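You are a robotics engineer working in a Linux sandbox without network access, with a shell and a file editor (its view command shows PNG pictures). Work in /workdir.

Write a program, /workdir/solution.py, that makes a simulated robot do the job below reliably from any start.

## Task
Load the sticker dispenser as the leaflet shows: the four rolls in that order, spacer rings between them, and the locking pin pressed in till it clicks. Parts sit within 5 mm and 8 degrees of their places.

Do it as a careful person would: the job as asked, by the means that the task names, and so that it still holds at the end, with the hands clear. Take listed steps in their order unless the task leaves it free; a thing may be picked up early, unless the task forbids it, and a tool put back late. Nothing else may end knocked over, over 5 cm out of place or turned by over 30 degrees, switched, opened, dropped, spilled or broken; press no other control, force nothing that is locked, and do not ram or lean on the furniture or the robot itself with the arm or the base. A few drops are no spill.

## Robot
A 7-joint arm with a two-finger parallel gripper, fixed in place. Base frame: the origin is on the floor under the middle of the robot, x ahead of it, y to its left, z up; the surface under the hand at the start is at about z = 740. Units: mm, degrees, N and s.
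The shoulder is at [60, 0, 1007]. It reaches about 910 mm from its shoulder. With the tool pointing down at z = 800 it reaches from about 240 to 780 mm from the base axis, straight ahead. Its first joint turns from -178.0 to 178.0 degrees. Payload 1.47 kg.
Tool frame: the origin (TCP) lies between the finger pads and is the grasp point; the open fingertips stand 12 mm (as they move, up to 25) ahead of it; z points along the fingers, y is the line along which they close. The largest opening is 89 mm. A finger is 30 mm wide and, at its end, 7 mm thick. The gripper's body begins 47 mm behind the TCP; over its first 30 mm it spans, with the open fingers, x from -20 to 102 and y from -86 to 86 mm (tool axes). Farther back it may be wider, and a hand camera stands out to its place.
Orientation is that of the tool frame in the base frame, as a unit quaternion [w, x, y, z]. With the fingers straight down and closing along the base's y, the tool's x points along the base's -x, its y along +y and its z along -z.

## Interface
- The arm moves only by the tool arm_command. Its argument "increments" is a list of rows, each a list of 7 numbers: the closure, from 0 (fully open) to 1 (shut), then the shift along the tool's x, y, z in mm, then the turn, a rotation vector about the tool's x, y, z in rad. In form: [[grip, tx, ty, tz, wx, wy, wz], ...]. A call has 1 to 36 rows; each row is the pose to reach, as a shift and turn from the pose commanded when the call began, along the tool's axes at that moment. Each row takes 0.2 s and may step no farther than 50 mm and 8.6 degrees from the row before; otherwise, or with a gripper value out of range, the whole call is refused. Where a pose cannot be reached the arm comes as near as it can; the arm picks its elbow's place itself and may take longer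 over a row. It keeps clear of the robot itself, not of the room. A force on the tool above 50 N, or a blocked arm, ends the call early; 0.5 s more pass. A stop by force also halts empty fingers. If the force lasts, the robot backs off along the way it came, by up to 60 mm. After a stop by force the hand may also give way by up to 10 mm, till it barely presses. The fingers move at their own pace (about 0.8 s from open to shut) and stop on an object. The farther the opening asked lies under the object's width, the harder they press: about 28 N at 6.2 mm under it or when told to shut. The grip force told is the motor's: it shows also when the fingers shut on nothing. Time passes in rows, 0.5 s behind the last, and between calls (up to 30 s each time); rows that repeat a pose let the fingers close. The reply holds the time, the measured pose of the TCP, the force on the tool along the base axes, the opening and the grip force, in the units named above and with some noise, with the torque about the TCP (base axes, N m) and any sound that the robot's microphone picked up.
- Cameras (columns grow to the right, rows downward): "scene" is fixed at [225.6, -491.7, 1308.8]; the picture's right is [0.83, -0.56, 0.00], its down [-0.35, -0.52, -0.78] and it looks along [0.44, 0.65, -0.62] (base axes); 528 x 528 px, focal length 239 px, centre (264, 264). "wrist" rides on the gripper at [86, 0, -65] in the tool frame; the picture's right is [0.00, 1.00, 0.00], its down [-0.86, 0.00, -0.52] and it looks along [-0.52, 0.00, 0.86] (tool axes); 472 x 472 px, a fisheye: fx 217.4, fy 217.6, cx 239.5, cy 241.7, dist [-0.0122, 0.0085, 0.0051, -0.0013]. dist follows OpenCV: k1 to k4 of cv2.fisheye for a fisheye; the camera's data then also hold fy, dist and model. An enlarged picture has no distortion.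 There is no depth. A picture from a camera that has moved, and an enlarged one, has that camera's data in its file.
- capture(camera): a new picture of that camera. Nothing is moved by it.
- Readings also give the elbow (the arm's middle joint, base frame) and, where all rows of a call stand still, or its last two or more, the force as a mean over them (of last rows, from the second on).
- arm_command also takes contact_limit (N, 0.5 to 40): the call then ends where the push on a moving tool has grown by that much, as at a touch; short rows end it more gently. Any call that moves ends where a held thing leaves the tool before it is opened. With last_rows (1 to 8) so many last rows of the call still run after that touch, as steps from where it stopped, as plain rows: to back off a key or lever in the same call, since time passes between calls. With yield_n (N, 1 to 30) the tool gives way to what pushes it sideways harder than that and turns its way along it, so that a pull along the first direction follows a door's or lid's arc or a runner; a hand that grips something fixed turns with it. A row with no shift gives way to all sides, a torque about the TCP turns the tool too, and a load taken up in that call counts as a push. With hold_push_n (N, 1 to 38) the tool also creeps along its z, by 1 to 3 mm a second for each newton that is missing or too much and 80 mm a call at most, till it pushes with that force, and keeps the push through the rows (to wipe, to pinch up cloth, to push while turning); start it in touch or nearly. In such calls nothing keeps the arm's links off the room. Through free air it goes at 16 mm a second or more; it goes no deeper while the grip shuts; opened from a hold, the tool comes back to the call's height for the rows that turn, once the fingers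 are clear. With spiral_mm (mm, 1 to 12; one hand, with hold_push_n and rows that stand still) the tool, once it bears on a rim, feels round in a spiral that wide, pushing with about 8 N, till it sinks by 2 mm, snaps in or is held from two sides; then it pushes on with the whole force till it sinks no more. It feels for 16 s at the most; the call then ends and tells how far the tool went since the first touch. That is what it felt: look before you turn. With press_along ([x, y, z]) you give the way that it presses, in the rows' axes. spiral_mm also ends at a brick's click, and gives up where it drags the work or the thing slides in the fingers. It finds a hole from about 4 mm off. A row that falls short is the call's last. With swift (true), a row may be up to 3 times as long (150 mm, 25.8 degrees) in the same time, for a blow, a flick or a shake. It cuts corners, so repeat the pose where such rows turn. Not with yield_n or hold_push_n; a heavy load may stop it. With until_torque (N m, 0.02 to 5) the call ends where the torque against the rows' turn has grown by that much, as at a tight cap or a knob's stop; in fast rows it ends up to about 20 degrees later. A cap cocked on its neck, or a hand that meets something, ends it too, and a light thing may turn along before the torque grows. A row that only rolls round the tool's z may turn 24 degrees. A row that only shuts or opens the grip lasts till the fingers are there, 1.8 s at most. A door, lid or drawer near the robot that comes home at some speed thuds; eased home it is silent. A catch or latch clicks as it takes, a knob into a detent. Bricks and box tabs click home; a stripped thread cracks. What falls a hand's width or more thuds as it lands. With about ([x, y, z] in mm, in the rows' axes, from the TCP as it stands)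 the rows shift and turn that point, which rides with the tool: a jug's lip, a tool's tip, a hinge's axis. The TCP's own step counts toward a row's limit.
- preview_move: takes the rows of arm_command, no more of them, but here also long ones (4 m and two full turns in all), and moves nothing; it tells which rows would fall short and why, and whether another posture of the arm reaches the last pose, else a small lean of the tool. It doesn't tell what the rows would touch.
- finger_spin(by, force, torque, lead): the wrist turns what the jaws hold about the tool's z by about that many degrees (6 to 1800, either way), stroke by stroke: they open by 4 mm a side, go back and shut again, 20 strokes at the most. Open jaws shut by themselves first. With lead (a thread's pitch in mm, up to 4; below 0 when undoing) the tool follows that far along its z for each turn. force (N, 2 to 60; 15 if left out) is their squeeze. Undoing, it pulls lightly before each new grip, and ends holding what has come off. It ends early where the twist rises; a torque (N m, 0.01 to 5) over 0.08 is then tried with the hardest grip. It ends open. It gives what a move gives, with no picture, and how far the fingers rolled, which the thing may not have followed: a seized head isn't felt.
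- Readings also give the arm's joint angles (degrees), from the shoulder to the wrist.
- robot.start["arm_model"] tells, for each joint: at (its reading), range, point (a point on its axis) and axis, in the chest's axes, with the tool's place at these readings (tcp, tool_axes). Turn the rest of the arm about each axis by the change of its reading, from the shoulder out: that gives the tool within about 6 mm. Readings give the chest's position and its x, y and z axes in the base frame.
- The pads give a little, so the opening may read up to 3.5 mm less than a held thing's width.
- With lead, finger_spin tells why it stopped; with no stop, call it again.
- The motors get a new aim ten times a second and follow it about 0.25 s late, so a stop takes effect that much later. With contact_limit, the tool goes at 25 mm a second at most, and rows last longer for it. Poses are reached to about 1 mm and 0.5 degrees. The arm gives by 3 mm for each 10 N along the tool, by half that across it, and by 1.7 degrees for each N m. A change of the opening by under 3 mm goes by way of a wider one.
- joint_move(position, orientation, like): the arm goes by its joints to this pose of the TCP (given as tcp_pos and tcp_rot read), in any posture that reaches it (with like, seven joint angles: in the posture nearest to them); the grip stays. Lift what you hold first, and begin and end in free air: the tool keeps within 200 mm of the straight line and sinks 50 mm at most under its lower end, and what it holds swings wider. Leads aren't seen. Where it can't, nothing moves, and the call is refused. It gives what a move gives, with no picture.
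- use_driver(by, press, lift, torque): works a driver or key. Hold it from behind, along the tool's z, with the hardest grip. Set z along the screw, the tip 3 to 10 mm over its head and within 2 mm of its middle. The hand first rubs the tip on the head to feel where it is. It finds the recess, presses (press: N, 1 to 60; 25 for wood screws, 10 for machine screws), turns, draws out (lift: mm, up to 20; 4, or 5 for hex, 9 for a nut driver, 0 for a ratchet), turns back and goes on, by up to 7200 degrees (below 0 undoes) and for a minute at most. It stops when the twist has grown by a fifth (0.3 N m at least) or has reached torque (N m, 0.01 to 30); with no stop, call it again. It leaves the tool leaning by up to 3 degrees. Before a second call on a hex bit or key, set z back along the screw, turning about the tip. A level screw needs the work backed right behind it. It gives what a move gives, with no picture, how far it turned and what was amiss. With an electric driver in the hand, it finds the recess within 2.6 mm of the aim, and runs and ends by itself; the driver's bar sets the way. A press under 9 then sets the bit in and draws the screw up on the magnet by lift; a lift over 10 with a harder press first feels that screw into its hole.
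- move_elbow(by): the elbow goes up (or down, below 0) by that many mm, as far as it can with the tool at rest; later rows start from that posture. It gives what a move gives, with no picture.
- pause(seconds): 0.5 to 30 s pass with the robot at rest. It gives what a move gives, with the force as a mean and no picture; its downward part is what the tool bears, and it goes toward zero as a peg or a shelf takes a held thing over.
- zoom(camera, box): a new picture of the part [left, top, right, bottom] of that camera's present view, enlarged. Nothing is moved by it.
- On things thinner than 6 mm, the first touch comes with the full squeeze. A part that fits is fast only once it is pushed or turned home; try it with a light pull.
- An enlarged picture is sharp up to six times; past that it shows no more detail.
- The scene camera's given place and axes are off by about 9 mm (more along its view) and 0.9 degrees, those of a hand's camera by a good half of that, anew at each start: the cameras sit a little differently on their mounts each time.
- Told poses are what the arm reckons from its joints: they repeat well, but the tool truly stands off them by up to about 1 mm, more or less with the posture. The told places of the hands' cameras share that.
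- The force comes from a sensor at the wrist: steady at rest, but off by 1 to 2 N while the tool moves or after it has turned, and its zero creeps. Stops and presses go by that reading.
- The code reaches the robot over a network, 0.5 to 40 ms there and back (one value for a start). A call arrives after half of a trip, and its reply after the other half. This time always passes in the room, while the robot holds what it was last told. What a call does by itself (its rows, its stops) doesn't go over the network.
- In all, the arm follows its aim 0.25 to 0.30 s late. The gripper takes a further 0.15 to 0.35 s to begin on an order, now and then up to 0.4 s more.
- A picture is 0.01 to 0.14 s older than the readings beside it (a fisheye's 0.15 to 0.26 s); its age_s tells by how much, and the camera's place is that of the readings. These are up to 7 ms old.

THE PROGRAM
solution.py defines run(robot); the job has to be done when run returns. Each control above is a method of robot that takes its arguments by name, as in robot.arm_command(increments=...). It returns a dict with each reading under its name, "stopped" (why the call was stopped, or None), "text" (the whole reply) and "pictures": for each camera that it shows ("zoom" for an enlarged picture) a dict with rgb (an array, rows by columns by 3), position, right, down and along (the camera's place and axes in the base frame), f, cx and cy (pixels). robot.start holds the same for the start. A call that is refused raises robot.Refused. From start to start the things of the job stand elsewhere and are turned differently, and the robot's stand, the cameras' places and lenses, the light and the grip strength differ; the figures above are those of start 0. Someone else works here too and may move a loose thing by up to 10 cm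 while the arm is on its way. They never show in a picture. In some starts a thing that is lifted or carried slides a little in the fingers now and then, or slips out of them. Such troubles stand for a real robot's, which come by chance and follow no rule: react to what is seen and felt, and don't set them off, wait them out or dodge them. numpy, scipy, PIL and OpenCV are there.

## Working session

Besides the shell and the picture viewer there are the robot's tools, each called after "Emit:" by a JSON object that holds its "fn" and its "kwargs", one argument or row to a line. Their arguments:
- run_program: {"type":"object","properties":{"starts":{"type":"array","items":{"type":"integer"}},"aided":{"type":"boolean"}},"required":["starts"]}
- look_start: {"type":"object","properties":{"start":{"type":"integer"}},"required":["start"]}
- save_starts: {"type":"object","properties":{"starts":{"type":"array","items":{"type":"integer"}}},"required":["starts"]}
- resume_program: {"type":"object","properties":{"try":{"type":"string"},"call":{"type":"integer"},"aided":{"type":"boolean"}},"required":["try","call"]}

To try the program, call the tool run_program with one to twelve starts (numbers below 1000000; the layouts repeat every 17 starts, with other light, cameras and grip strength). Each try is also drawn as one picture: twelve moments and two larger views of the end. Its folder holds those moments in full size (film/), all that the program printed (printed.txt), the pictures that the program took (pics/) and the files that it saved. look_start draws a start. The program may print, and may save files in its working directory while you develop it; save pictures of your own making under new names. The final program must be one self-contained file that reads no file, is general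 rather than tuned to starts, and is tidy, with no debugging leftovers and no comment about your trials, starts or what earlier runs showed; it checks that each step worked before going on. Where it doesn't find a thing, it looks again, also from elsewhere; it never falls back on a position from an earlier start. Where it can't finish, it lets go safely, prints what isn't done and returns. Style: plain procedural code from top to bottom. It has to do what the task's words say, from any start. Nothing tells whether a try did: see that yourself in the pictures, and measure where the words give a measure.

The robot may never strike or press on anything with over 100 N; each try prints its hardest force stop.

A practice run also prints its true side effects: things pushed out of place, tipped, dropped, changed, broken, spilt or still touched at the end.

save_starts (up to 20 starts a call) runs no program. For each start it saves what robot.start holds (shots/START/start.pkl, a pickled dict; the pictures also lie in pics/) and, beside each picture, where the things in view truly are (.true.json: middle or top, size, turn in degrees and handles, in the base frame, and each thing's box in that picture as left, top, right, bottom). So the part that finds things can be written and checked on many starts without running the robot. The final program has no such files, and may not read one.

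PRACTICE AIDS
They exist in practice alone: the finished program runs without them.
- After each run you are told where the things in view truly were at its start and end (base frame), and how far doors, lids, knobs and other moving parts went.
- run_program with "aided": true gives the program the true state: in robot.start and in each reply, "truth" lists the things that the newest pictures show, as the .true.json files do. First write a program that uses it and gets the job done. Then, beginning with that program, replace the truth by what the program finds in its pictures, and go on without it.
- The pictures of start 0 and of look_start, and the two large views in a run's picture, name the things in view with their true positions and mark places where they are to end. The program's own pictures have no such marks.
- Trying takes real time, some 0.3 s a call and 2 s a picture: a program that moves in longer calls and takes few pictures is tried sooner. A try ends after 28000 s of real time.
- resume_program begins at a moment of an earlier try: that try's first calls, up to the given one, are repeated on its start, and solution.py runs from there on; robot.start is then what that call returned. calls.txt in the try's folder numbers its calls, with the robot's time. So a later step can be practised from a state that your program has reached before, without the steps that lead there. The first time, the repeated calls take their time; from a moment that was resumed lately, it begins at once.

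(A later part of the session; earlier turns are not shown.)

```bash
cd /workdir; cat src/p3_search.py src/p4_motion.py
```

```text
# ---------------------------------------------------------------- searching the table

def solids_of(*names):
    """The solids of those things whose places are known, as they stand in the room."""
    return [solid for name in names if name in world["places"]
            for solid in placed(shape_of(name)["faces"], world["places"][name])]


def others_than(*names):
    return {name: pose for name, pose in world["places"].items() if name not in names}


def plan(views, colour, height, others=()):
    """A colour's mask as a map of the places at a height over the table, each from its nearest views.

    What is seen against one of the other things, or is hidden by it, is left out.
    """
    points = GRID + Z * (world["table"] + height)
    total, weights = 0, 1e-6
    for view in views:
        pixels, eye = project(view, points), camera_of(view)[:3, 3]
        seen = in_picture(view, pixels) & (np.linalg.norm(points - eye, axis=-1) < 900)
        feet = eye + (points[seen] - eye) * (eye[2] - world["table"]) / (eye[2] - points[0, 0, 2])
        seen[seen] = ~hidden(feet, eye, view["hand"] + list(others), -4)
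        weight = seen * (400 / np.linalg.norm(points - eye, axis=-1)) ** 8
        total, weights = total + weight * sample(layer(view, colour), pixels), weights + weight
    return (total / weights).astype(np.float32)


def map_table(views):
    """Mark on the map the table top, fading toward its rim, and how much bare table lies round each place."""
    patch = cv2.morphologyEx((plan(views, "table", 0) > 0.5).astype(np.uint8), cv2.MORPH_OPEN, np.ones((5, 5)))
    border = max(cv2.findContours(patch, cv2.RETR_EXTERNAL, cv2.CHAIN_APPROX_SIMPLE)[0], key=cv2.contourArea)
    top = cv2.fillConvexPoly(np.zeros_like(patch), cv2.convexHull(border), 1)
    world["table top"] = (cv2.distanceTransform(top, cv2.DIST_L2, 3) * GRID_STEP / 40 - 0.75).clip(0, 1)
    world["room"] = cv2.distanceTransform(patch & top, cv2.DIST_L2, 3) * GRID_STEP


def peaks(chart, size, count):
    """The places of the map's highest bumps of about that size."""
    chart, places = cv2.GaussianBlur(chart, (0, 0), size / 2 / GRID_STEP), []
    while len(places) < count and chart.max() > 0.08:
        places.append(GRID[np.unravel_index(chart.argmax(), chart.shape)] + Z * world["table"])
        chart[np.linalg.norm(GRID[..., :2] - places[-1][:2], axis=-1) < 1.5 * size] = 0
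    return places


def nearest_views(views, place, count):
    showing = [view for view in views if in_picture(view, project(view, place))]
    return sorted(showing or views, key=lambda view: -pixels_per_mm(view, place))[:count]


def settle_upright(shape, guesses, views, span, others=()):
    """Close in on a thing that stands on the table, from rough guesses; give its support and pose."""
    rough = sweep(shape, guesses, [span * X, span * Y], span / 5, views, others)
    turned = [pose @ frame(turn(Z * angle)) for _, pose in rough for angle in (-6, -3, 0, 3, 6)]
    fine = sweep(shape, turned, [span / 4 * X, span / 4 * Y], 3, views, others)
    return best_fit(shape, [pose for _, pose in fine], views, (8, 5, 3, 2), (10, 10, 3, 0, 0, 5), others)


def search_leaflet(views):
    """The leaflet is the large white thing that stands on the table and faces the robot."""
    fits = []
    for seed in peaks(plan(views, "white", 20) * world["table top"], 100, 2):
        guesses = [frame(turn(Z * (bearing(seed) - 90 + angle)), seed) for angle in range(-50, 51, 10)]
        near = nearest_views(views, seed, 2)
        rough = sweep(SHAPES["leaflet"], guesses, [210 * X, 210 * Y], 18, near)
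        pose = settle_upright(SHAPES["leaflet"], [pose for _, pose in rough], near, 40)[1]
        slid = sweep(SHAPES["leaflet"], [pose], [300 * pose[:3, 0]], 4, near)[0][1]
        fits.append(settle_upright(SHAPES["leaflet"], [slid], near, 20))
    return max(fits, key=lambda fit: fit[0], default=(0, None))


def search_dispenser(views):
    """The dispenser is the large grey thing; what is already on its rod counts as part of it."""
    load = [(shape_of(name)["points"] + [x, 0, ROD_HEIGHT], shape_of(name)["colours"][0])
            for name, x in world["loaded"].items()]
    shape, others, fits = dispenser_shape(*load), solids_of("leaflet"), []
    for seed in peaks(plan(views, "grey", 25, others) * world["table top"], 80, 2):
        guesses = [frame(turn(Z * angle), seed) for angle in range(0, 360, 15)]
        fits.append(settle_upright(shape, guesses, nearest_views(views, seed, 2), 45, others))
    return max(fits, key=lambda fit: fit[0], default=(0, None))


def fit_disc(kind, place, span, views, others, tilts=(0, 90)):
    """Find a disc within a span round a place, on the table, a cradle or the plate; give its support and pose.

    tilts are the slopes of its axis to be tried: 0 on its rim, 90 on a face.
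    """
    beside_plate = (abs(apply(inverse(world["places"]["dispenser"]), place)) - PLATE)[:2].max()
    grounds = [5] * int(beside_plate > -span) + [PLATE[2]] * int(beside_plate < span)
    shape, rough = SHAPES[kind], []
    for ground, tilt in product(grounds, tilts):
        height = ground + shape["radius"] * np.cos(np.radians(tilt)) + shape["half"] * np.sin(np.radians(tilt))
        angles = {0: range(0, 180, 12), 90: (0,)}.get(tilt, range(0, 360, 20))
        middle = [place[0], place[1], world["table"] + height]
        guesses = [frame(turn(Z * angle) @ turn(-Y * tilt), middle) for angle in angles]
        rough += sweep(shape, guesses, [span * X, span * Y], 3.5, views, others, 2 if tilt else 3)
    guesses = [pose for _, pose in sorted(rough, key=lambda entry: -entry[0])[:7]]
    return best_fit(shape, guesses, views, (5, 4, 3, 2, 1.5, 1), (5, 5, 5, 6, 6, 6), others)


def search_discs(kind, views):
    """The likely poses of discs of a kind that are not yet on the rod, the likeliest first."""
    shape, others = SHAPES[kind], solids_of("leaflet", "dispenser", *world["loaded"])
    tall = solids_of("leaflet", *world["loaded"]) + solids_of("dispenser")[1:]
    chart = np.maximum(*(plan(views, shape["colours"][0], height, tall) for height in (15, 40)))
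    found = []
    for seed in peaks(chart * np.sqrt(world["table top"]), 24, 9 if kind == "ring" else 3):
        near = nearest_views(views, seed, 2)
        pose = fit_disc(kind, seed, 24, near, others)[1]
        score = rate(shape, pose, np.zeros((1, 3)), near, 3, others)[0]
        if all(distance(pose, other) > 15 for _, other in found):
            found.append((score, pose))
    return sorted(found, key=lambda entry: -entry[0])


def turn_core_forward(pose, views, others):
    """Point a roll's x out of the face that shows its cardboard core; the other face is plain."""
    circle = lathe([(0, 1)], sides=24)
    evidence = 0.0
    for view, side in product(views, (-1, 1)):
        eye = camera_of(view)[:3, 3]
        facing = side * pose[:3, 0] @ unit(eye - apply(pose, side * 12 * X))
        core, rest = (apply(pose, side * 12 * X + radius * circle) for radius in (14.7, 20))
        seen = in_picture(view, project(view, core)) & ~hidden(core, eye, view["hand"] + others)
        if facing > 0.15 and seen.sum() > 5:
            inner, outer = (np.array(tints(sample(view["image"], project(view, ring[seen])))) for ring in (core, rest))
            evidence += side * facing * (np.median(np.linalg.norm((inner - outer)[:2], axis=0)) - 0.1)
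            #D dbg('core', side, facing, np.median(np.linalg.norm((inner - outer)[:2], axis=0)))
    return pose if evidence >= 0 else pose @ frame(turn(Z * 180))


def slide_cradle(name, pose, span, views, others):
    """Settle where a cradle ends and which way round it stands; give its support and pose."""
    both = [pose, pose @ frame(turn(Z * 180))]
    guesses = [guess for _, guess in sweep(SHAPES[name], both, [span * pose[:3, 0], 4 * pose[:3, 1]], 3, views, others)]
    return best_fit(SHAPES[name], guesses, views, (5, 4, 3, 2, 1.5), (6, 6, 0.5, 0, 0, 2), others)


def place_cradles(views):
    """Note where the wooden things stand: the rolls' long cradle and the rings' short tray."""
    world["places"] = others_than("cradle", "tray")
    others = solids_of(*world["places"])
    wood = plan(views, "wood", 8, others) * world["table top"]
    patches = cv2.morphologyEx((wood > 0.4).astype(np.uint8), cv2.MORPH_CLOSE, np.ones((7, 7)))
    borders = sorted(cv2.findContours(patches, cv2.RETR_EXTERNAL, cv2.CHAIN_APPROX_NONE)[0], key=cv2.contourArea)
    boxes = sorted(map(cv2.minAreaRect, borders[-2:]), key=lambda entry: -max(entry[1]))
    for name, (middle, (length, width), angle) in zip(("cradle", "tray"), boxes):
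        seed = GRID[0, 0] + [middle[0] * GRID_STEP, middle[1] * GRID_STEP, world["table"]]
        guesses = [frame(turn(Z * (angle + 90 * (length < width) + more)), seed) for more in range(-12, 13, 6)]
        near = nearest_views(views, seed, 2)
        share, pose = slide_cradle(name, settle_upright(SHAPES[name], guesses, near, 30, others)[1], 60, near, others)
        #D dbg(name, share, pose[:3, 3], bearing(pose[:, 0]))
        if share > 0.25:
            world["places"][name] = pose


def search_pin(views):
    """The places of small black spots with table or wood all round them, the clearest first."""
    others, charts = solids_of("leaflet", "dispenser", *world["loaded"]), []
    for height in 12, 35, 58:
        around = cv2.GaussianBlur(plan(views, "table", height) + plan(views, "wood", height), (0, 0), 25 / GRID_STEP)
        charts.append(3 * plan(views, "black", height, others) * around.clip(0, 1) ** 3)
    return peaks(np.maximum.reduce(charts) * np.sqrt(world["table top"]), 20, 4)


def locate_head(place, span, heights, views):
    """The point within a span round a place at which the pictures agree on a dark, colourless spot."""
    ticks, votes = np.arange(-span, span + 1, span / 20), []
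    points = box(place[0] + ticks, place[1] + ticks, [0]) + np.outer(world["table"] + heights, Z)[:, None]
    for view in views:
        scale, pixels = pixels_per_mm(view, place), project(view, points)
        dark = -tints(view["image"])[2].astype(np.float32)
        spot = cv2.GaussianBlur(dark, (0, 0), 6 * scale) - cv2.GaussianBlur(dark, (0, 0), 16 * scale)
        votes.append(sample(spot * layer(view, "steel", 6 * scale), pixels) * in_picture(view, pixels))
    agreed = np.sqrt(np.clip(votes, 0, None)).sum(0)
    return points[np.unravel_index(agreed.argmax(), agreed.shape)]


def fit_pin(place, span, views, others):
    """Find the pin within a span round a place, standing on its tip or lying; give its support and pose."""
    high, low = (locate_head(place, span, heights, views) for heights in (np.arange(46, 70, 2), np.arange(8, 34, 2)))
    lying = [along(heading(angle) + rise * Z, low) for angle in range(0, 360, 6) for rise in (-0.3, -0.1, 0.1, 0.3)
             if low[2] + PIN_TIP * rise > world["table"] - 6]
    fits = []
    for guesses, leeway in ([along(-Z, high)], (3, 3, 3, 1, 1, 0)), (lying, (3, 3, 3, 5, 5, 5)):
        rough = sweep(SHAPES["pin"], guesses, [2 * X, 2 * Y, 4 * Z], 2, views, others, 4)
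        fits.append(best_fit(SHAPES["pin"], [pose for _, pose in rough], views, (4, 3, 2, 1.5, 1, 1), leeway, others))
    return max(fits, key=lambda fit: fit[0])


def read_order(leaflet, view):
    """The rolls' colours in the leaflet's view from above, from the upright on, and how clear they are."""
    shares = {}
    for slot, colour in product(range(4), ROLLS):
        patch = [(74.5 + 21.7 * slot + x) * X + v * SHEET_UP for x, v in product((-3, 0, 3), range(38, 59, 4))]
        shares[slot, colour] = sample(layer(view, colour), project(view, apply(leaflet, patch))).mean()
    order = max(permutations(ROLLS), key=lambda order: sum(shares[entry] for entry in enumerate(order)))
    return order, min(shares[entry] for entry in enumerate(order))


# ---------------------------------------------------------------- moving

def note(reply):
    """Keep the readings of a reply, and the commanded pose in step with them."""
    w, x, y, z = reply["tcp_rot"]
    arm["tool"] = frame(Rotation.from_quat([x, y, z, w]).as_matrix(), reply["tcp_pos"])
    arm.update(opening=reply["grip_width"], force=np.array(reply["wrist_force"]), joints=reply["joint angles"])
    arm["clicked"] = arm.get("clicked") or "snap" in str(reply.get("heard"))
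    arm.setdefault("aim", arm["tool"])
    return reply


def between(a, b, share):
    return frame(turn(share * turn_of(b[:3, :3] @ a[:3, :3].T)) @ a[:3, :3], a[:3, 3] + share * (b - a)[:3, 3])


def angle_apart(a, b):
    return np.linalg.norm(turn_of(a[:3, :3].T @ b[:3, :3]))


def apart(a, b):
    """How far two poses are apart; a degree counts as 2 mm."""
    return max(distance(a, b), 2 * angle_apart(a, b))


def line(start, goal, step):
    count = max(1, int(np.ceil(max(distance(start, goal) / step, angle_apart(start, goal) / 8.1))))
    return [between(start, goal, (k + 1) / count) for k in range(count)]


def send(poses, opening=None, **options):
    """Run through the poses; give the reason if the arm did not get to the last."""
    if opening is not None:
        arm["grip"] = float(np.clip(1 - opening / FULL_OPENING, 0, 1))
    for first in range(0, len(poses), 36):
        start, chunk = arm["aim"], poses[first:first + 36]
        steps = [inverse(start) @ pose for pose in chunk]
        rows = [[arm["grip"], *step[:3, 3].tolist(), *np.radians(turn_of(step[:3, :3])).tolist()] for step in steps]
        stopped = note(arm["robot"].arm_command(increments=rows, **options))["stopped"]
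        arm["aim"] = chunk[-1]
        short = apart(arm["aim"], arm["tool"]) > 4 and first + 36 >= len(poses)
        if stopped or short and np.linalg.norm(arm["force"]) < 4:
            way = [pose for a, b in zip([start] + chunk, chunk) for pose in line(a, b, 0.25)]
            nearest = min(way, key=lambda pose: distance(pose, arm["tool"]))
            arm["aim"] = nearest if apart(nearest, arm["tool"]) < 2 else arm["tool"]
        if arm["held"] and (arm["opening"] < arm["least opening"] or "left the tool" in str(stopped)):
            name, arm["held"] = arm["held"][0], None
            raise Trouble(f"the part '{name}' has slipped out of the fingers")
        if stopped or short:
            return stopped or "the arm fell short"
    return None


def rest(poses):
    """Run through the poses in free air and come to rest."""
    stopped = send(poses + poses[-1:] * 2)
    if stopped and apart(arm["tool"], poses[-1]) < 15:
        stopped = send(poses[-1:] * 4)
    if stopped:
        raise Trouble(f"a move ended early ({stopped})")
    arm["aim"] = between(arm["aim"], arm["tool"], 0.3)


def move(goal, step=20):
    rest(line(arm["aim"], goal, step))


def feel(goal, limit, step=5.0, tries=2):
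    """Go straight to the goal, but end at a touch that is felt on each try; tell whether the goal was reached."""
    return any(not send(line(arm["aim"], goal, step), contact_limit=limit) for _ in range(tries))


def set_opening(opening):
    send([arm["aim"]], opening)


def posture(pose):
    """With the elbow up: the wrist's distance from the shoulder, and the angles of the last two joints."""
    ahead = pose[:3, 2]
    flange = forearm = pose[:3, 3] - WRIST_LENGTH * ahead - SHOULDER
    for _ in range(4):
        offset = unit(forearm - (forearm @ ahead) * ahead)
        wrist = flange - WRIST_OFFSET * offset
        stretch = np.linalg.norm(wrist)
        corner = (FOREARM ** 2 + stretch ** 2 - UPPER_ARM ** 2) / (2 * FOREARM * stretch)
        forearm = turn(unit(np.cross(Z, wrist)) * (np.degrees(np.arccos(min(corner, 1))) + FOREARM_BEND)) @ wrist
    bend = angle_between(forearm, ahead) * np.sign(np.cross(forearm, ahead) @ np.cross(Z, wrist))
    return stretch, bend, np.degrees(np.arctan2(-offset @ pose[:3, 1], offset @ pose[:3, 0]))


def reachable(pose, spare=6):
    """Can the arm take the pose with something to spare, in mm of stretch and half as many degrees?"""
    stretch, bend, roll = posture(pose)
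    return 240 < stretch < UPPER_ARM + FOREARM - 8 - spare and 7 + spare / 2 < bend < 165 and abs(roll) < 166 - spare / 2


def room_for(shape, pose, places):
    """About how near a shape comes to the table and to the things at these places, up to 30 mm."""
    least = min(30.0, (shape["points"] @ pose[2, :3]).min() + pose[2, 3] - world["table"])
    for name, place in places.items():
        if distance(pose, place) < shape["size"] + shape_of(name)["size"]:
            least = gap(shape, pose, shape_of(name), place, least)
    return least


def clearance(pose, opening, places=None, held=None):
    """The room for the hand, with what it holds."""
    movers = [(hand_shape(round(opening)), pose)] + ([(shape_of(held[0]), pose @ held[1])] if held else [])
    return min(room_for(shape, at, world["places"] if places is None else places) for shape, at in movers)


def lifted(pose, height=TRAVEL_HEIGHT):
    return shifted(pose, Z * max(world["table"] + height - pose[2, 3], 0))


def way_out(pose, backward=True):
    """Poses that lead from the work up to travelling height, at first straight back or upward between the pads."""
    direction = -pose[:3, 2] if backward else unit(Z - pose[:3, 1] * pose[2, 1])
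    way = [shifted(pose, length * direction) for length in (0, 12, 30, 60)]
    return way + [lifted(way[-1])]


def follow(way, step=20):
    rest([pose for a, b in zip([arm["aim"]] + way, way) for pose in line(a, b, step)])


def ease_in(goal, direction, near):
    """Push the held part straight on to the goal, giving way sideways where it binds.

    A head-on stop at the outset ends it, or a firm one within the distance near of the goal. Gives how far the hand stays short.
    """
    free, stuck = arm["force"], 0
    length = left = (goal - arm["tool"])[:3, 3] @ direction
    marks = [length]
    while marks[-1] > 0:
        marks.append(max(0, marks[-1] - (1 if marks[-1] < 6 else 2 if marks[-1] > length - 24 or marks[-1] < 11 else 5)))
    for _ in range(25):
        ahead = [mark for mark in marks if mark < (goal - arm["aim"])[:3, 3] @ direction - 0.3] or [0]
        stopped = send([shifted(goal, -mark * direction) for mark in ahead], contact_limit=3.5)
        if stopped:
            send([shifted(arm["aim"], direction)] * 3)
        before, left, push = left, (goal - arm["tool"])[:3, 3] @ direction, arm["force"] - free
        against, stuck = -push @ direction, stuck + 1 if left > before - 0.5 else 0
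        sideways = push + against * direction
        #D dbg('ease', float(left), float(against), sideways, bool(stopped))
        missed = left > length - 7 and against > 2 and np.linalg.norm(sideways) < 0.4 * against
        if not stopped or missed or stuck > 2 or left < near and against > 3:
            break
        goal = shifted(goal, np.clip(0.2 * sideways, -0.7, 0.7))
    return left


def polar(pose):
    """A pose as azimuth, radius and height about the first joint, the tool's spin, and its lean."""
    out = pose[:3, 3] - SHOULDER
    local = turn(-Z * bearing(out)) @ pose[:3, :3]
    lean, roll = turn_onto(-Z, local[:, 2]), posture(pose)[2]
    spin = wrap(bearing(lean.T @ local[:, 0]) + roll) - roll
    return np.array([bearing(out), np.hypot(out[0], out[1]), pose[2, 3], spin, *turn_of(lean)])


def from_polar(azimuth, radius, height, spin, *lean):
    """Without spin and lean the fingers point down, with the camera on the side away from the robot."""
    rotation = turn(Z * azimuth) @ turn(lean) @ turn(Z * spin) @ turn(X * 180)
    return frame(rotation, SHOULDER * [1, 1, 0] + radius * heading(azimuth) + height * Z)


def swing(goal, radius, height):
    """Poses that lead up to a height and round to the goal; if a radius is given, at that radius."""
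    up, over = lifted(arm["aim"], height), lifted(goal, height)
    first, last = polar(up), polar(over)
    first[1], last[1] = radius or first[1], radius or last[1]
    dense = [from_polar(*(first + (last - first) * s)) for s in np.linspace(0, 1, 120)]
    way = line(arm["aim"], up, 30)
    for pose, following in zip(dense, dense[1:] + [over]):
        if distance(way[-1], following) > 30 or angle_apart(way[-1], following) > 8:
            way += line(way[-1], pose, 30)
    return way + line(way[-1], over, 30) + (line(over, goal, 30) if distance(over, goal) > 0 else [])


def risk_of(way):
    """How badly a disc could fall on this way: worse from high up, and worse on to things than on to bare table."""
    places = np.array([pose[:3, 3] for pose in way])
    clutter = np.clip(1.5 - sample(world["room"], (places - GRID[0, 0])[:, :2] / GRID_STEP) / 40, 0, 1)
    return np.sum((clutter + 0.3) * (places[:, 2] - world["table"] - 40))


def plan_travel(goal):
    """The plainest swing to the goal that is in reach and keeps clear of things, or failing that the best.

    A disc is carried low and over bare table, as far as that can be done.
    """
    ends, rated = np.array([polar(arm["aim"])[1], polar(goal)[1]]), []
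    radii = [None] + sorted(range(380, 740, 35), key=lambda radius: np.sum((ends - radius) ** 2))
    heights = [TRAVEL_HEIGHT, TRAVEL_HEIGHT + 35]
    ways = (swing(goal, radius, height) for height in heights for radius in radii)
    if arm["held"] and arm["held"][0] != "pin":
        ways = sorted((swing(goal, radius, height) for height in [CARRY_HEIGHT] + heights for radius in radii), key=risk_of)
    for way in ways:
        gaps = [clearance(pose, arm["opening"], held=arm["held"]) for pose in [arm["aim"]] + way]
        beyond = sum(not reachable(pose, 0) for pose in way[:-1])
        rated.append((min(gaps) - min(20, gaps[0], gaps[-1]) - 3 * beyond, way))
        if rated[-1][0] > -1:
            break
    #D if arm["held"] or len(rated) > 1: dbg('carry' if rated[-1][0] > -1 else 'NO GOOD WAY', len(rated), len(way), int(max(p[2, 3] for p in way) - 740), float(max(e[0] for e in rated)))
    return max(rated, key=lambda entry: entry[0])[1]


def survey_pose(azimuth, attempt=0):
    return from_polar(azimuth, 460 + 50 * (attempt % 2), world["table"] + 320, 0, 0, -22, 0)


def unfold(pose):
    """Go to a pose by the joints, so that the elbow is up and the wrist untwisted."""
    x, y, z, w = Rotation.from_matrix(pose[:3, :3]).as_quat().tolist()
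    try:
        note(arm["robot"].joint_move(position=pose[:3, 3].tolist(), orientation=[w, x, y, z],
                                     like=[float(polar(pose)[0]), -15, 0, 110, 0, 45, 0]))
    except arm["robot"].Refused:
        return
    arm["aim"] = pose if apart(pose, arm["tool"]) < 2 else arm["tool"]


def travel(goal):
    """Swing to the goal, and keep the elbow up; if it has gone far round, unfold the arm first, high over the table."""
    if abs(arm["joints"][2]) > 75:
        high = survey_pose(polar(arm["aim"])[0])
        send(plan_travel(high))
        if arm["tool"][2, 3] > high[2, 3] - 40:
            unfold(high)
    rest(plan_travel(goal))
    if abs(arm["joints"][2]) > 30:
        note(arm["robot"].move_elbow(by=200))
        rest([arm["aim"]])


def look_from(eye, spin=0, pitch=0):
    """Bring the camera to the eye's place, or as near to it as reach and room allow."""
    azimuth, radius = bearing(eye - SHOULDER), np.linalg.norm((eye - SHOULDER)[:2])
    for inward, tilt in product(range(0, 400, 20), sorted((0, 12, 24, 36), key=lambda tilt: abs(tilt - pitch))):
        pose = from_polar(azimuth, max(radius, 380) - inward, eye[2], spin, 0, 0, 0) @ frame(turn(Y * tilt))
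        pose = shifted(pose, -pose[:3, :3] @ world["mount"][:3, 3])
        pose[2, 3] = max(pose[2, 3], world["table"] + TRAVEL_HEIGHT)
        if reachable(pose) and clearance(pose, arm["opening"], held=arm["held"]) > 15:
            return travel(pose)
    raise Trouble("there is no place to look from")


def look_at(point, spin, pitch=0, away=250):
    """Bring the point into the middle of the picture."""
    look_from(point + away * turn(Z * (bearing(point - SHOULDER) + spin)) @ turn(Y * (31 - pitch)) @ Z, spin, pitch)


def snapshot():
    return make_view(arm["robot"].capture(camera="wrist")["pictures"]["wrist"], arm["opening"])


def close_up(point, radius):
    """An enlarged picture of what lies within the radius round the point."""
    lens = world["lens"] | {"tool": arm["tool"]}
    limits = np.array(lens["image"].shape[1::-1])
    half = np.clip(lens["f"] * np.arctan(radius * pixels_per_mm(lens, point) / lens["f"]), 40, limits.min() / 2 - 1)
    middle = np.clip(project(lens, point), half, limits - half)
    corners = [int(value) for value in (*(middle - half), *(middle + half))]
    return make_view(arm["robot"].zoom(camera="wrist", box=corners)["pictures"]["zoom"], arm["opening"])
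```

```bash
cd /workdir; cat src/p5_job.py
```

```text
# ---------------------------------------------------------------- getting to know the table

def begin(robot):
    arm.clear()
    world.clear()
    arm.update(robot=robot, grip=0.0, held=None)
    note(robot.start)
    picture = robot.start["pictures"]["wrist"]
    mount = inverse(arm["tool"]) @ camera_pose(picture)
    world.update({"told mount": mount, "mount": mount, "table": 740.0, "places": {}, "loaded": {}, "failed grips": []})
    world["lens"] = make_view(picture, arm["opening"])


def survey(attempt=0):
    """Pictures of the whole table; each further attempt looks from other places."""
    azimuths = np.arange(-80, 50, 30) + (0, 15, -15)[attempt % 3]
    views = []
    for azimuth in azimuths[::1 if polar(arm["aim"])[0] < azimuths.mean() else -1]:
        travel(survey_pose(azimuth, attempt))
        views.append(snapshot())
    if "table colour" not in world:
        learn_table_colour(np.vstack([view["image"] for view in views]))
    map_table(views)
    return views


def set_dispenser(pose):
    """Note where the dispenser stands; what is on its rod goes with it."""
    world["places"]["dispenser"] = pose
    for name, x in world["loaded"].items():
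        world["places"][name] = on_rod(x)


def on_rod(x):
    return world["places"]["dispenser"] @ frame(place=(x, 0, ROD_HEIGHT))


def calibrate():
    """Look at the dispenser from several sides to learn how the camera really sits on the hand."""
    pose, views, told = world["places"]["dispenser"], [], world["mount"]
    middle = pose[:3, 3] + 40 * Z
    for spin, pitch in (100, 0), (0, 0), (0, 36), (-70, 24), (-100, 0):
        look_at(middle, spin, pitch, 260)
        views.append(close_up(middle, 155))
    pose = refine(SHAPES["dispenser"], shifted(pose, Z * (world["table"] - pose[2, 3])), views,
                  (25, 18, 12, 8, 5, 3, 2, 1.5, 1, 1), (10, 10, 0.3, 0, 0, 3), calibrate=True)
    shares = [support(SHAPES["dispenser"], pose, [view]) for view in views]
    #D dbg('calibrated', np.array(shares), (inverse(told) @ world["mount"])[:3, 3], pose[:3, 3], bearing(pose[:, 0]))
    if min(shares) < 0.5:
        world["mount"] = told
        raise Trouble("the looks at the dispenser do not agree")
    set_dispenser(pose)


def read_leaflet(views):
    """The parts in the order in which they go on the rod."""
    for side in 0, -90, 90:
        leaflet = world["places"]["leaflet"]
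        panel = apply(leaflet, 126 * X + 47 * SHEET_UP)
        look_from(panel + leaflet[:3, :3] @ [side, -150, 250], 0, 36)
        views = views + [snapshot()]
        leaflet = refine(SHAPES["leaflet"], leaflet, nearest_views(views, panel, 3), (12, 8, 5, 3, 2),
                         (10, 10, 3, 0, 0, 3), solids_of("dispenser"))
        world["places"]["leaflet"] = leaflet
        order, clearness = read_order(leaflet, close_up(panel, 90))
        #D dbg('order', order, float(clearness))
        if clearness > 0.5:
            return [order[0], "ring 1", order[1], "ring 2", order[2], "ring 3", order[3]]
    raise Trouble("the leaflet cannot be read")


def get_bearings():
    """Find the leaflet, the dispenser and the parts; give the parts' order."""
    for attempt in range(4):
        try:
            world["places"].clear()
            views = survey(attempt)
            for name, search in ("leaflet", search_leaflet), ("dispenser", search_dispenser):
                share, pose = search(views)
                #D dbg(name, share, pose if pose is None else pose[:3, 3])
                if share < 0.3:
                    raise Trouble(f"the {name} is not in sight")
                world["places"][name] = pose
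            calibrate()
            order = read_leaflet(views)
            place_discs(order, views, [])
            return order
        except Trouble as trouble:
            print("Looking again:", trouble)
    raise Trouble("the dispenser and its leaflet were not found")


def place_discs(names, views, ruled_out):
    """Note the likeliest places of the discs that are not yet on the rod; of the rings, the nearest to it goes first."""
    for kind in {kind_of(name) for name in names if name not in world["loaded"]}:
        wanted = [name for name in names if kind_of(name) == kind and name not in world["loaded"]]
        found = [pose for score, pose in search_discs(kind, views)
                 if score > 0.2 and all(kind != other or distance(pose, wrong) > 15 for other, wrong in ruled_out)]
        found = sorted(found[:len(wanted)], key=lambda pose: distance(pose, on_rod(ROD_TIP)))
        world["places"] = others_than(*wanted) | dict(zip(wanted, found))
        #D for name, pose in zip(wanted, found): dbg(name, pose[:3, 3], pose[:3, 0])


def held_solids():
    return placed(shape_of(arm["held"][0])["faces"], arm["tool"] @ arm["held"][1]) if arm["held"] else []


def check_dispenser(views):
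    """Refit the dispenser where it was last seen; tell whether the newest view still shows it about there."""
    shape, pose = SHAPES["dispenser"], world["places"]["dispenser"]
    others = solids_of("leaflet", *world["loaded"]) + held_solids()
    guesses = [pose, sweep(shape, [pose], [8 * pose[:3, 0], 5 * pose[:3, 1]], 1.5, views, others)[0][1]]
    fit = best_fit(shape, guesses, views, (4, 3, 2, 1.5, 1), (4, 4, 0, 0, 0, 2), others, enough=0.2)[1]
    share = support(shape, fit, views[-1:], others, 0.02)
    #D dbg('dispenser', share, (inverse(pose) @ fit)[:3, 3], wrap(bearing(fit[:, 0]) - bearing(pose[:, 0])))
    if share > 0.5:
        set_dispenser(fit)
    return share > 0.5


def find_dispenser():
    """Search for the dispenser after it has been moved."""
    for attempt in range(3):
        share, pose = search_dispenser(survey(attempt))
        if share > 0.3:
            set_dispenser(shifted(pose, Z * (world["table"] - pose[2, 3])))
            look_at(pose[:3, 3] + 40 * Z, 0, 24, 260)
            if check_dispenser([close_up(pose[:3, 3] + 40 * Z, 155)]):
                return
    raise Trouble("the dispenser is not to be found")


def settled(kind, pose):
    """A disc that lies nearly flat on the table or the plate lies quite flat on it."""
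    for ground in world["table"], world["table"] + PLATE[2]:
        sunk = ground + SHAPES[kind]["half"] - pose[2, 3]
        if abs(pose[2, 0]) > 0.995 and abs(sunk) < 2.5:
            return along(np.sign(pose[2, 0]) * Z, pose[:3, 3] + sunk * Z)
    return along(pose[:3, 0], pose[:3, 3])


def look_at_disc(name):
    """Look at both faces of a disc where it was last seen, and in doubt from more sides; give its pose if it is there."""
    kind, pose, others = kind_of(name), world["places"][name], solids_of(*others_than(name))
    views, axis = [], heading(bearing(pose[:, 0]))
    for attempt in range(3):
        middle = pose[:3, 3]
        for side in sorted((-axis, axis), key=lambda side: side @ (pose - arm["aim"])[:3, 3]):
            look_from(middle + 215 * Z + 105 * side, np.clip(wrap(bearing(side) - bearing(middle - SHOULDER)), -60, 60))
            views.append(close_up(middle, 65))
        share, pose = fit_disc(kind, middle, 20, views, others)
        if share < 0.65:
            leaning = fit_disc(kind, middle, 20, views, others, (15, 30, 45, 60, 75))
            share, pose = leaning if leaning[0] > share + 0.05 else (share, pose)
        score = rate(SHAPES[kind], pose, np.zeros((1, 3)), views, 3, others)[0]
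        #D dbg('look', name, share, score, pose[:3, 3], pose[:3, 0])
        if share < 0.25 or score < 0.25:
            return None
        faces_seen = abs(pose[:3, 0] @ axis) > 0.8 or abs(pose[2, 0]) > 0.5 or kind == "ring" or attempt
        if share > 0.6 - 0.07 * attempt and np.linalg.norm(pose[:3, 3] - middle) < 20 and faces_seen:
            pose = settled(kind, pose)
            return pose if kind == "ring" else turn_core_forward(pose, views, others)
        axis = turn(Z * 90 / (attempt + 1)) @ axis
    return None


def find_disc(name, order):
    """Look where the disc was last seen, and failing that over the whole table."""
    ruled_out = []
    for attempt in range(6):
        if name in world["places"]:
            pose = look_at_disc(name)
            if pose is not None:
                world["places"][name] = pose
                return
            ruled_out.append((kind_of(name), world["places"].pop(name)))
        views = survey(attempt)
        place_discs(order, views, ruled_out)
        place_cradles(views)
    raise Lost(f"the part '{name}' is not to be found")


def look_at_pin(place, span):
    """Look closely round a place from three sides; give the pin's pose if it is there."""
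    for _ in range(2):
        views = []
        for spin in (-110, 0, 110)[::1 if polar(arm["aim"])[3] < 0 else -1]:
            look_at(place, spin)
            views.append(close_up(place, span + 35))
        if "cradle" in world["places"]:
            cradle, others = world["places"]["cradle"], solids_of(*others_than("cradle", "pin"))
            share, fit = slide_cradle("cradle", cradle, 30, views, others)
            #D dbg('cradle', share, (inverse(cradle) @ fit)[:3, 3])
            world["places"]["cradle"] = fit if share > 0.2 else cradle
        share, pose = fit_pin(place, span, views, solids_of(*others_than("pin")))
        #D dbg('look pin', share, pose[:3, 3], pose[:3, 0])
        if share > 0.4 and np.linalg.norm((pose[:3, 3] - place)[:2]) < 35:
            return pose
        if share < 0.25:
            return None
        place, span = pose[:3, 3], 30
    return None


def find_pin():
    """Look where the pin was last seen, and failing that at the black spots on the table and on the dispenser's plate."""
    last = world["places"].pop("pin", None)
    pose = None if last is None else look_at_pin(last[:3, 3], 40)
    for attempt in range(3):
        if pose is not None:
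            world["places"]["pin"] = pose
            return
        views = survey(attempt)
        place_cradles(views)
        spots = [(place + 30 * Z, 45) for place in search_pin(views)]
        plate = [(apply(world["places"]["dispenser"], (x, 0, 20)), 80) for x in (70, -50)]
        for place, span in spots[:1] + plate[:1] + spots[1:] + plate[1:]:
            pose = look_at_pin(place, span)
            if pose is not None:
                break
    if pose is None:
        raise Lost("the pin is not to be found")
    world["places"]["pin"] = pose
```

```bash
cd /workdir; cat src/p6_handle.py
```

```text
# ---------------------------------------------------------------- gripping and putting down
# A seat is the pose of a part in the tool frame.

def seat_at(angle, x, z, shift=0.0, askew=0.0):
    """The part's axis runs at the angle from the tool's x toward its z, and passes (x, z) at shift from its middle.

    askew turns the axis out of the pads' plane; at 90 the pads close on a disc's faces.
    """
    rotation = turn(-Y * angle) @ turn(Z * askew) @ turn(X * (180 if abs(wrap(angle)) < 90 else 0))
    return frame(rotation, (x, 0, z)) @ frame(place=-shift * X)


def is_square(seat):
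    return abs(seat[1, 0]) < 0.15


def width_of(name, seat):
    """How wide the part is where it comes between the pads."""
    x, y, z = apply(seat, shape_of(name)["points"]).T
    return 2 * abs(y[(abs(x) < 16) & (z < 26)]).max()


def working_seats(name):
    """Seats from which a part can go straight to the rod, each with its cost.

    A disc's leading face stands clear of the fingers, so that it can be pushed up to its neighbour.
    """
    if name != "pin":
        return [(depth + 0.7 * abs(pitch) + 9 * (side == 0), seat_at(side + pitch, 0, depth, 16.5 - shape_of(name)["half"]))
                for side, pitch, depth in product((0, 180), (0, 6, -6, 12, 18, 24, 30), (2, 6, 10))]
    upright = [(depth + pitch, seat_at(90 + pitch, 0, depth)) for pitch in (0, 10, 20, 30) for depth in (8, 13)]
    points = (0, 12), (-4, 15), (0, 19), (-7, 18), (-7, 20), (-3, 21), (6, 20), (-10, 15)
    return upright + [(30 + z - x / 2 + 1.2 * abs(angle - 42), seat_at(angle, x, z))
                      for angle in (42, 32, 52, 20, 0) for x, z in points]


def other_seats(name):
    """Seats that serve to fetch a part from where it lies awkwardly, each with its cost."""
    if name != "pin":
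        across = [(z - x / 2, seat_at(angle, x, z)) for angle in range(-215, 145, 15)
                  for x, z in ((0, 4), (0, 11), (-6, 10), (-10, 10), (-11, 13), (-11, 17), (0, 17))]
        return across + [(z / 2 + abs(x) + abs(off), seat_at(0, x, z, askew=side + off))
                         for side, off, x, z in product((90, -90), (0, 25, -25), (0, 10, -10), (20, 32))]
    holds = [(0, 0, 0), (4, -10, 0), (18, 28, 0), (22, 36, 0), (40, 43, 0), (45, 50, 0)]
    holds += [(abs(askew) / 2, 0, askew) for askew in (25, -25, 45, -45)]
    return [(cost + z, seat_at(angle, x, z, shift, askew)) for cost, shift, askew in holds
            for angle in (0, 20, -20, 35, -35, 180, 200, 160, 215, 145) for x, z in ((0, 15), (0, 19), (0, 21), (-6, 20))]


def poses_along(start, shifts):
    way = [shifted(start, shift) for shift in shifts + [shifts[-1] + 60 * Z]]
    return (pose for a, b in zip([start] + way, way) for pose in line(a, b, 10))


def plan_exits(name, obstacles):
    """The ways, as shifts, that take a part into the open: straight up, or else first out from under something.

    Those with room to spare come first.
    """
    shape, pose, exits = shape_of(name), world["places"][name], []

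    def is_free(shifts, things, least):
        return all(room_for(shape, at, things) > least for at in poses_along(pose, shifts) if distance(at, pose) > 5)

    for least in 1.5, min(0, room_for(shape, pose, obstacles)) - 0.7:
        if is_free([55 * Z], others_than(name, "cradle", "tray"), max(least, 2 * least)):
            return exits + [[55 * Z]]
        found = []
        for rise, direction in product((30, 3), map(heading, range(0, 360, 30))):
            detours = ([rise * Z, rise * Z + length * direction, 55 * Z + length * direction] for length in (20, 45, 75, 110))
            found += islice((shifts for shifts in detours if is_free(shifts, obstacles, least)), 1)
        exits += sorted(found, key=lambda shifts: np.linalg.norm(shifts[-1]) - 2 * shifts[0][2])
    return exits


def plan_approach(grasp, openings, obstacles, spare):
    """The first opening at which the hand can come to a grasp, and whether it comes along its fingers; or None."""
    for opening, backward in product(openings, (True, False)):
        if all(clearance(at, opening, obstacles) > least and reachable(at, spare)
               for at, least in zip(way_out(grasp, backward), (1.2, 1.5, 3, 6, 10))):
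            return {"opening": opening, "backward": backward}
    return None


def plan_grip(name, seats, serves, obstacles, exits, spare):
    """The plainest free grip on a part whose seat serves for what comes next, or None; best with play round the fingers."""
    shape, pose = shape_of(name), world["places"][name]
    ends = [pose] + ([pose @ frame(turn(Z * 180))] if kind_of(name) == "ring" else [])
    rolled = [end @ frame(turn(X * roll)) for end in ends for roll in range(0, 360, 6)]
    outward, choices, served, tight = unit((pose[:3, 3] - SHOULDER) * [1, 1, 0]), [], {}, None
    for (k, (cost, seat)), part in product(enumerate(seats), rolled):
        grasp = part @ inverse(seat)
        lean, skew = np.degrees([np.arccos(np.clip(-grasp[2, 2], -1, 1)), abs(grasp[2, 1])])
        if lean < 62 and skew < 20:
            choices.append((cost + lean / 2 + skew - grasp[:3, 0] @ outward, k, part, grasp))
    standing = name != "pin" and abs(pose[2, 0]) < 0.2
    floor = pose[2, 3] - shape["radius"] + 6.2 if standing else world["table"] + 1.2
    widths = [width_of(name, seat) for _, seat in seats]
    for cost, k, part, grasp in sorted(choices, key=lambda choice: choice[0]):
        if tight and cost > tight["cost"] + 15:
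            break
        seat, width = seats[k][1], widths[k]
        if (served.get(k) is False or (hand_shape(round(width))["points"] @ grasp[2, :3]).min() + grasp[2, 3] < floor
                or any(apart(grasp, failed) < 20 for failed in world["failed grips"])
                or clearance(grasp, width, obstacles) < 1.2):
            continue
        approach = plan_approach(grasp, (width + 17,) if tight else (width + 17, width + 7), obstacles, spare)
        if approach and k not in served:
            served[k] = serves(seat) is not None
        for shifts in exits if approach and served[k] else ():
            if not shifts or all(clearance(at, width, obstacles) > 0.5 and reachable(at, 0) for at in poses_along(grasp, shifts)):
                #D dbg('grip', name, k, seat[:3, 0], seat[:3, 3], width, approach, spare, float(angle_between(grasp[:3, 2], -Z)), shifts[-1:])
                tight = approach | {"part": part, "seat": seat, "exit": shifts, "cost": cost}
                if approach["opening"] > width + 10:
                    return tight
                break
    return tight


def choose_grip(name, plan_use):
    """A grip that leads straight to the rod, else one to put the part down better, else any."""
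    for obstacles in others_than(name), others_than(name, "cradle", "tray"):
        exits = plan_exits(name, obstacles)
        if not exits:
            continue

        def best(seats, serves, spare):
            return plan_grip(name, seats, serves, obstacles, exits, spare)

        grip = (best(working_seats(name), lambda seat: plan_use(seat, 14), 14)
                or best(working_seats(name), lambda seat: plan_use(seat, 3), 2))
        if grip:
            return grip
        grip = best(other_seats(name), lambda seat: True, 0)
        if grip:
            return best(other_seats(name), lambda seat: plan_laying(name, seat, (0,)), 2) or grip
    world["failed grips"].clear()
    raise Trouble(f"there is no way to grip the part '{name}'")


def realigned(pose, fit):
    """The fitted pose with the first pose's turn about the part's own axis."""
    return frame(turn_onto(pose[:3, 0], fit[:3, 0]) @ pose[:3, :3], fit[:3, 3])


def glance_at(name, pose):
    """The part's pose, put right along the line on which the fingers close; None if it is no longer about there."""
    shape, others, across = shape_of(name), solids_of(*others_than(name)), arm["tool"][:3, 1] * [1, 1, 0]
    view = close_up(apply(pose, shape["points"].mean(0)), 48)
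    guesses = [pose, sweep(shape, [pose], [8 * X, 8 * Y], 2, [view], others)[0][1]]
    share, fit = best_fit(shape, guesses, [view], (3, 2, 1.5, 1), (4, 4, 0.6, 1, 1, 3), others, enough=0.4)
    shift = (fit - pose)[:3, 3]
    #D dbg('refit', name, share, shift, angle_between(pose[:3, 0], fit[:3, 0]))
    sideways = across * (shift @ across)
    return shifted(pose, sideways) if share > 0.36 and np.linalg.norm(shift - sideways) < 7.5 else None


def give_up_grip(name, grip, why):
    """Leave the part where it is, and remember not to try the same grip again."""
    arm["held"] = None
    world["places"][name] = grip["part"]
    world["failed grips"].append(grip["part"] @ inverse(grip["seat"]))
    set_opening(grip["opening"])
    raise Trouble(f"{why} the part '{name}'")


def close_on(name, grip):
    """Bring the fingers round a part, looking again on the way, and close them."""
    pose, hand, width = grip["part"], inverse(grip["seat"]), width_of(name, grip["seat"])
    way = way_out(pose @ hand, grip["backward"])
    travel(way[-1])
    set_opening(grip["opening"])
    move(way[-2], 30)
    pose = glance_at(name, pose)
    if pose is None:
        give_up_grip(name, grip, "the last look does not show")
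    way = way_out(pose @ hand, grip["backward"])
    move(between(way[0], way[-2], 0.9))
    arm["way out"] = way[-2]
    if not feel(way[0], 4):
        give_up_grip(name, grip, "something is in the fingers' way to")
    set_opening(0)
    arm["least opening"] = width - 4.5 if is_square(grip["seat"]) else 2
    if not arm["least opening"] < arm["opening"] < width + 2.5:
        give_up_grip(name, grip, "the fingers did not close well on")
    arm["held"] = name, grip["seat"]
    arm["sliding axes"] = turn_onto(Z, -arm["tool"][2, :3] * [1, 0, 1])
    del world["places"][name]


def pick_up(name, plan_use):
    grip = choose_grip(name, plan_use)
    close_on(name, grip)
    grasp = arm["aim"]
    if not all(feel(shifted(grasp, shift), 3.5) for shift in grip["exit"]):
        feel(grasp, 3.5)
        give_up_grip(name, grip, "something holds back")
    del arm["way out"]


def check_held(others=()):
    """See how the part sits in the fingers now.

    It is likeliest to sit as gripped or to have slid down; a turn between the pads has to fit clearly better.
    """
    name, axes = arm["held"][0], arm["tool"][:3, :3] @ arm["sliding axes"]
    shape, pose = shape_of(name), arm["tool"] @ arm["held"][1]
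    view, best, seen = close_up(apply(pose, shape["points"].mean(0)), 48), 0.4, None
    for swing, span, firmness in (0, 0, 6), (24, 13, 1), (90, 22, 1):
        turned = [frame(turn(axes[:, 1] * angle) @ pose[:3, :3], pose[:3, 3]) for angle in range(-swing, swing + 1, 6)]
        rough = sweep(shape, turned, [(span + 0.1) * axes[:, 0], max(span, 13) * axes[:, 2]], 2, [view], others, 4)
        share, fit = best_fit(shape, [pose] + [guess for _, guess in rough], [view], (3, 2, 1.5, 1, 1),
                              (3 / firmness, 1, 3, 0.7, 4 / firmness, 0.7), others, axes)
        #D dbg('held', name, share, axes.T @ (fit - pose)[:3, 3], axes.T @ turn_of(turn_onto(pose[:3, 0], fit[:3, 0])))
        if share > best + (0.12 if name == "pin" and seen is not None else 0.05):
            best, seen = share, fit
        if swing and seen is not None:
            arm["held"] = name, inverse(arm["tool"]) @ realigned(pose, seen)
            return True
    return False


def let_go():
    """Open the fingers by enough, and draw them back."""
    arm["held"] = None
    set_opening(arm["opening"] + 17)
    follow(way_out(arm["aim"])[3:])
    set_opening(FULL_OPENING)


def bare_spot():
    """A place on the table with room round it, at a handy distance and not far from the hand."""
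    radius = np.linalg.norm((GRID - SHOULDER)[..., :2], axis=-1)
    errand = np.linalg.norm((GRID - arm["aim"][:3, 3])[..., :2], axis=-1)
    merit = np.minimum(world["room"], 140) - 0.06 * errand - np.maximum(abs(radius - 480) - 90, 0)
    return GRID[np.unravel_index(merit.argmax(), merit.shape)] + Z * world["table"]


def plan_laying(name, seat, tilts):
    """The tool's pose that rests the part on bare table with its axis at one of the tilts, or None."""
    shape, spot, width = shape_of(name), bare_spot(), width_of(name, seat)
    for tilt, angle in product(tilts, (90, -90, 60, -60, 30, -30, 120, -120, 0, 150, -150, 180)):
        part = frame(turn(Z * (bearing(spot - SHOULDER) + angle)) @ turn(Y * tilt), spot)
        tool = shifted(part, Z * (shape["half"] if tilt else shape["radius"])) @ inverse(seat)
        way = way_out(tool) + [lifted(tool)]
        if (tool[2, 2] < -0.45 and clearance(tool, width, others_than(name)) > 1
                and all(reachable(pose, 10) and clearance(pose, width + 17, others_than(name)) > 1 for pose in way[1:])):
            return tool
    return None


def lay_down():
    """Put the held part down on bare table, if possible so that it is easy to grip anew."""
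    name, seat = arm["held"]
    tool = plan_laying(name, seat, (0,) if name == "pin" else (0, 90, -90))
    if tool is None:
        spot = bare_spot()
        tool = frame(turn(Z * bearing(spot - SHOULDER)) @ turn(X * 180), spot + 20 * Z)
    travel(lifted(tool, CARRY_HEIGHT))
    move(shifted(tool, 45 * Z))
    feel(shifted(tool, -3 * Z), 3, 2.5)
    world["places"][name] = arm["tool"] @ seat
    let_go()


def recover():
    """Rise clear of the work, and open the fingers if they are empty."""
    if not arm["held"] and arm["grip"] == 1:
        set_opening(arm["opening"] + 25)
    if arm["aim"][2, 3] < world["table"] + TRAVEL_HEIGHT - 5:
        back = arm.pop("way out", None)
        if back is not None and distance(back, arm["aim"]) < 65:
            send(line(arm["aim"], back, 15))
        send(line(arm["aim"], lifted(arm["aim"]), 15))
    if not arm["held"] and arm["grip"] > 0:
        set_opening(FULL_OPENING)


def regroup(name, mishaps):
    """Get ready for another try; after every second mishap, start afresh with the part."""
    recover()
    if mishaps and mishaps % 2 == 0:
        if arm["held"]:
            lay_down()
        else:
            world["places"].pop(name, None)
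```

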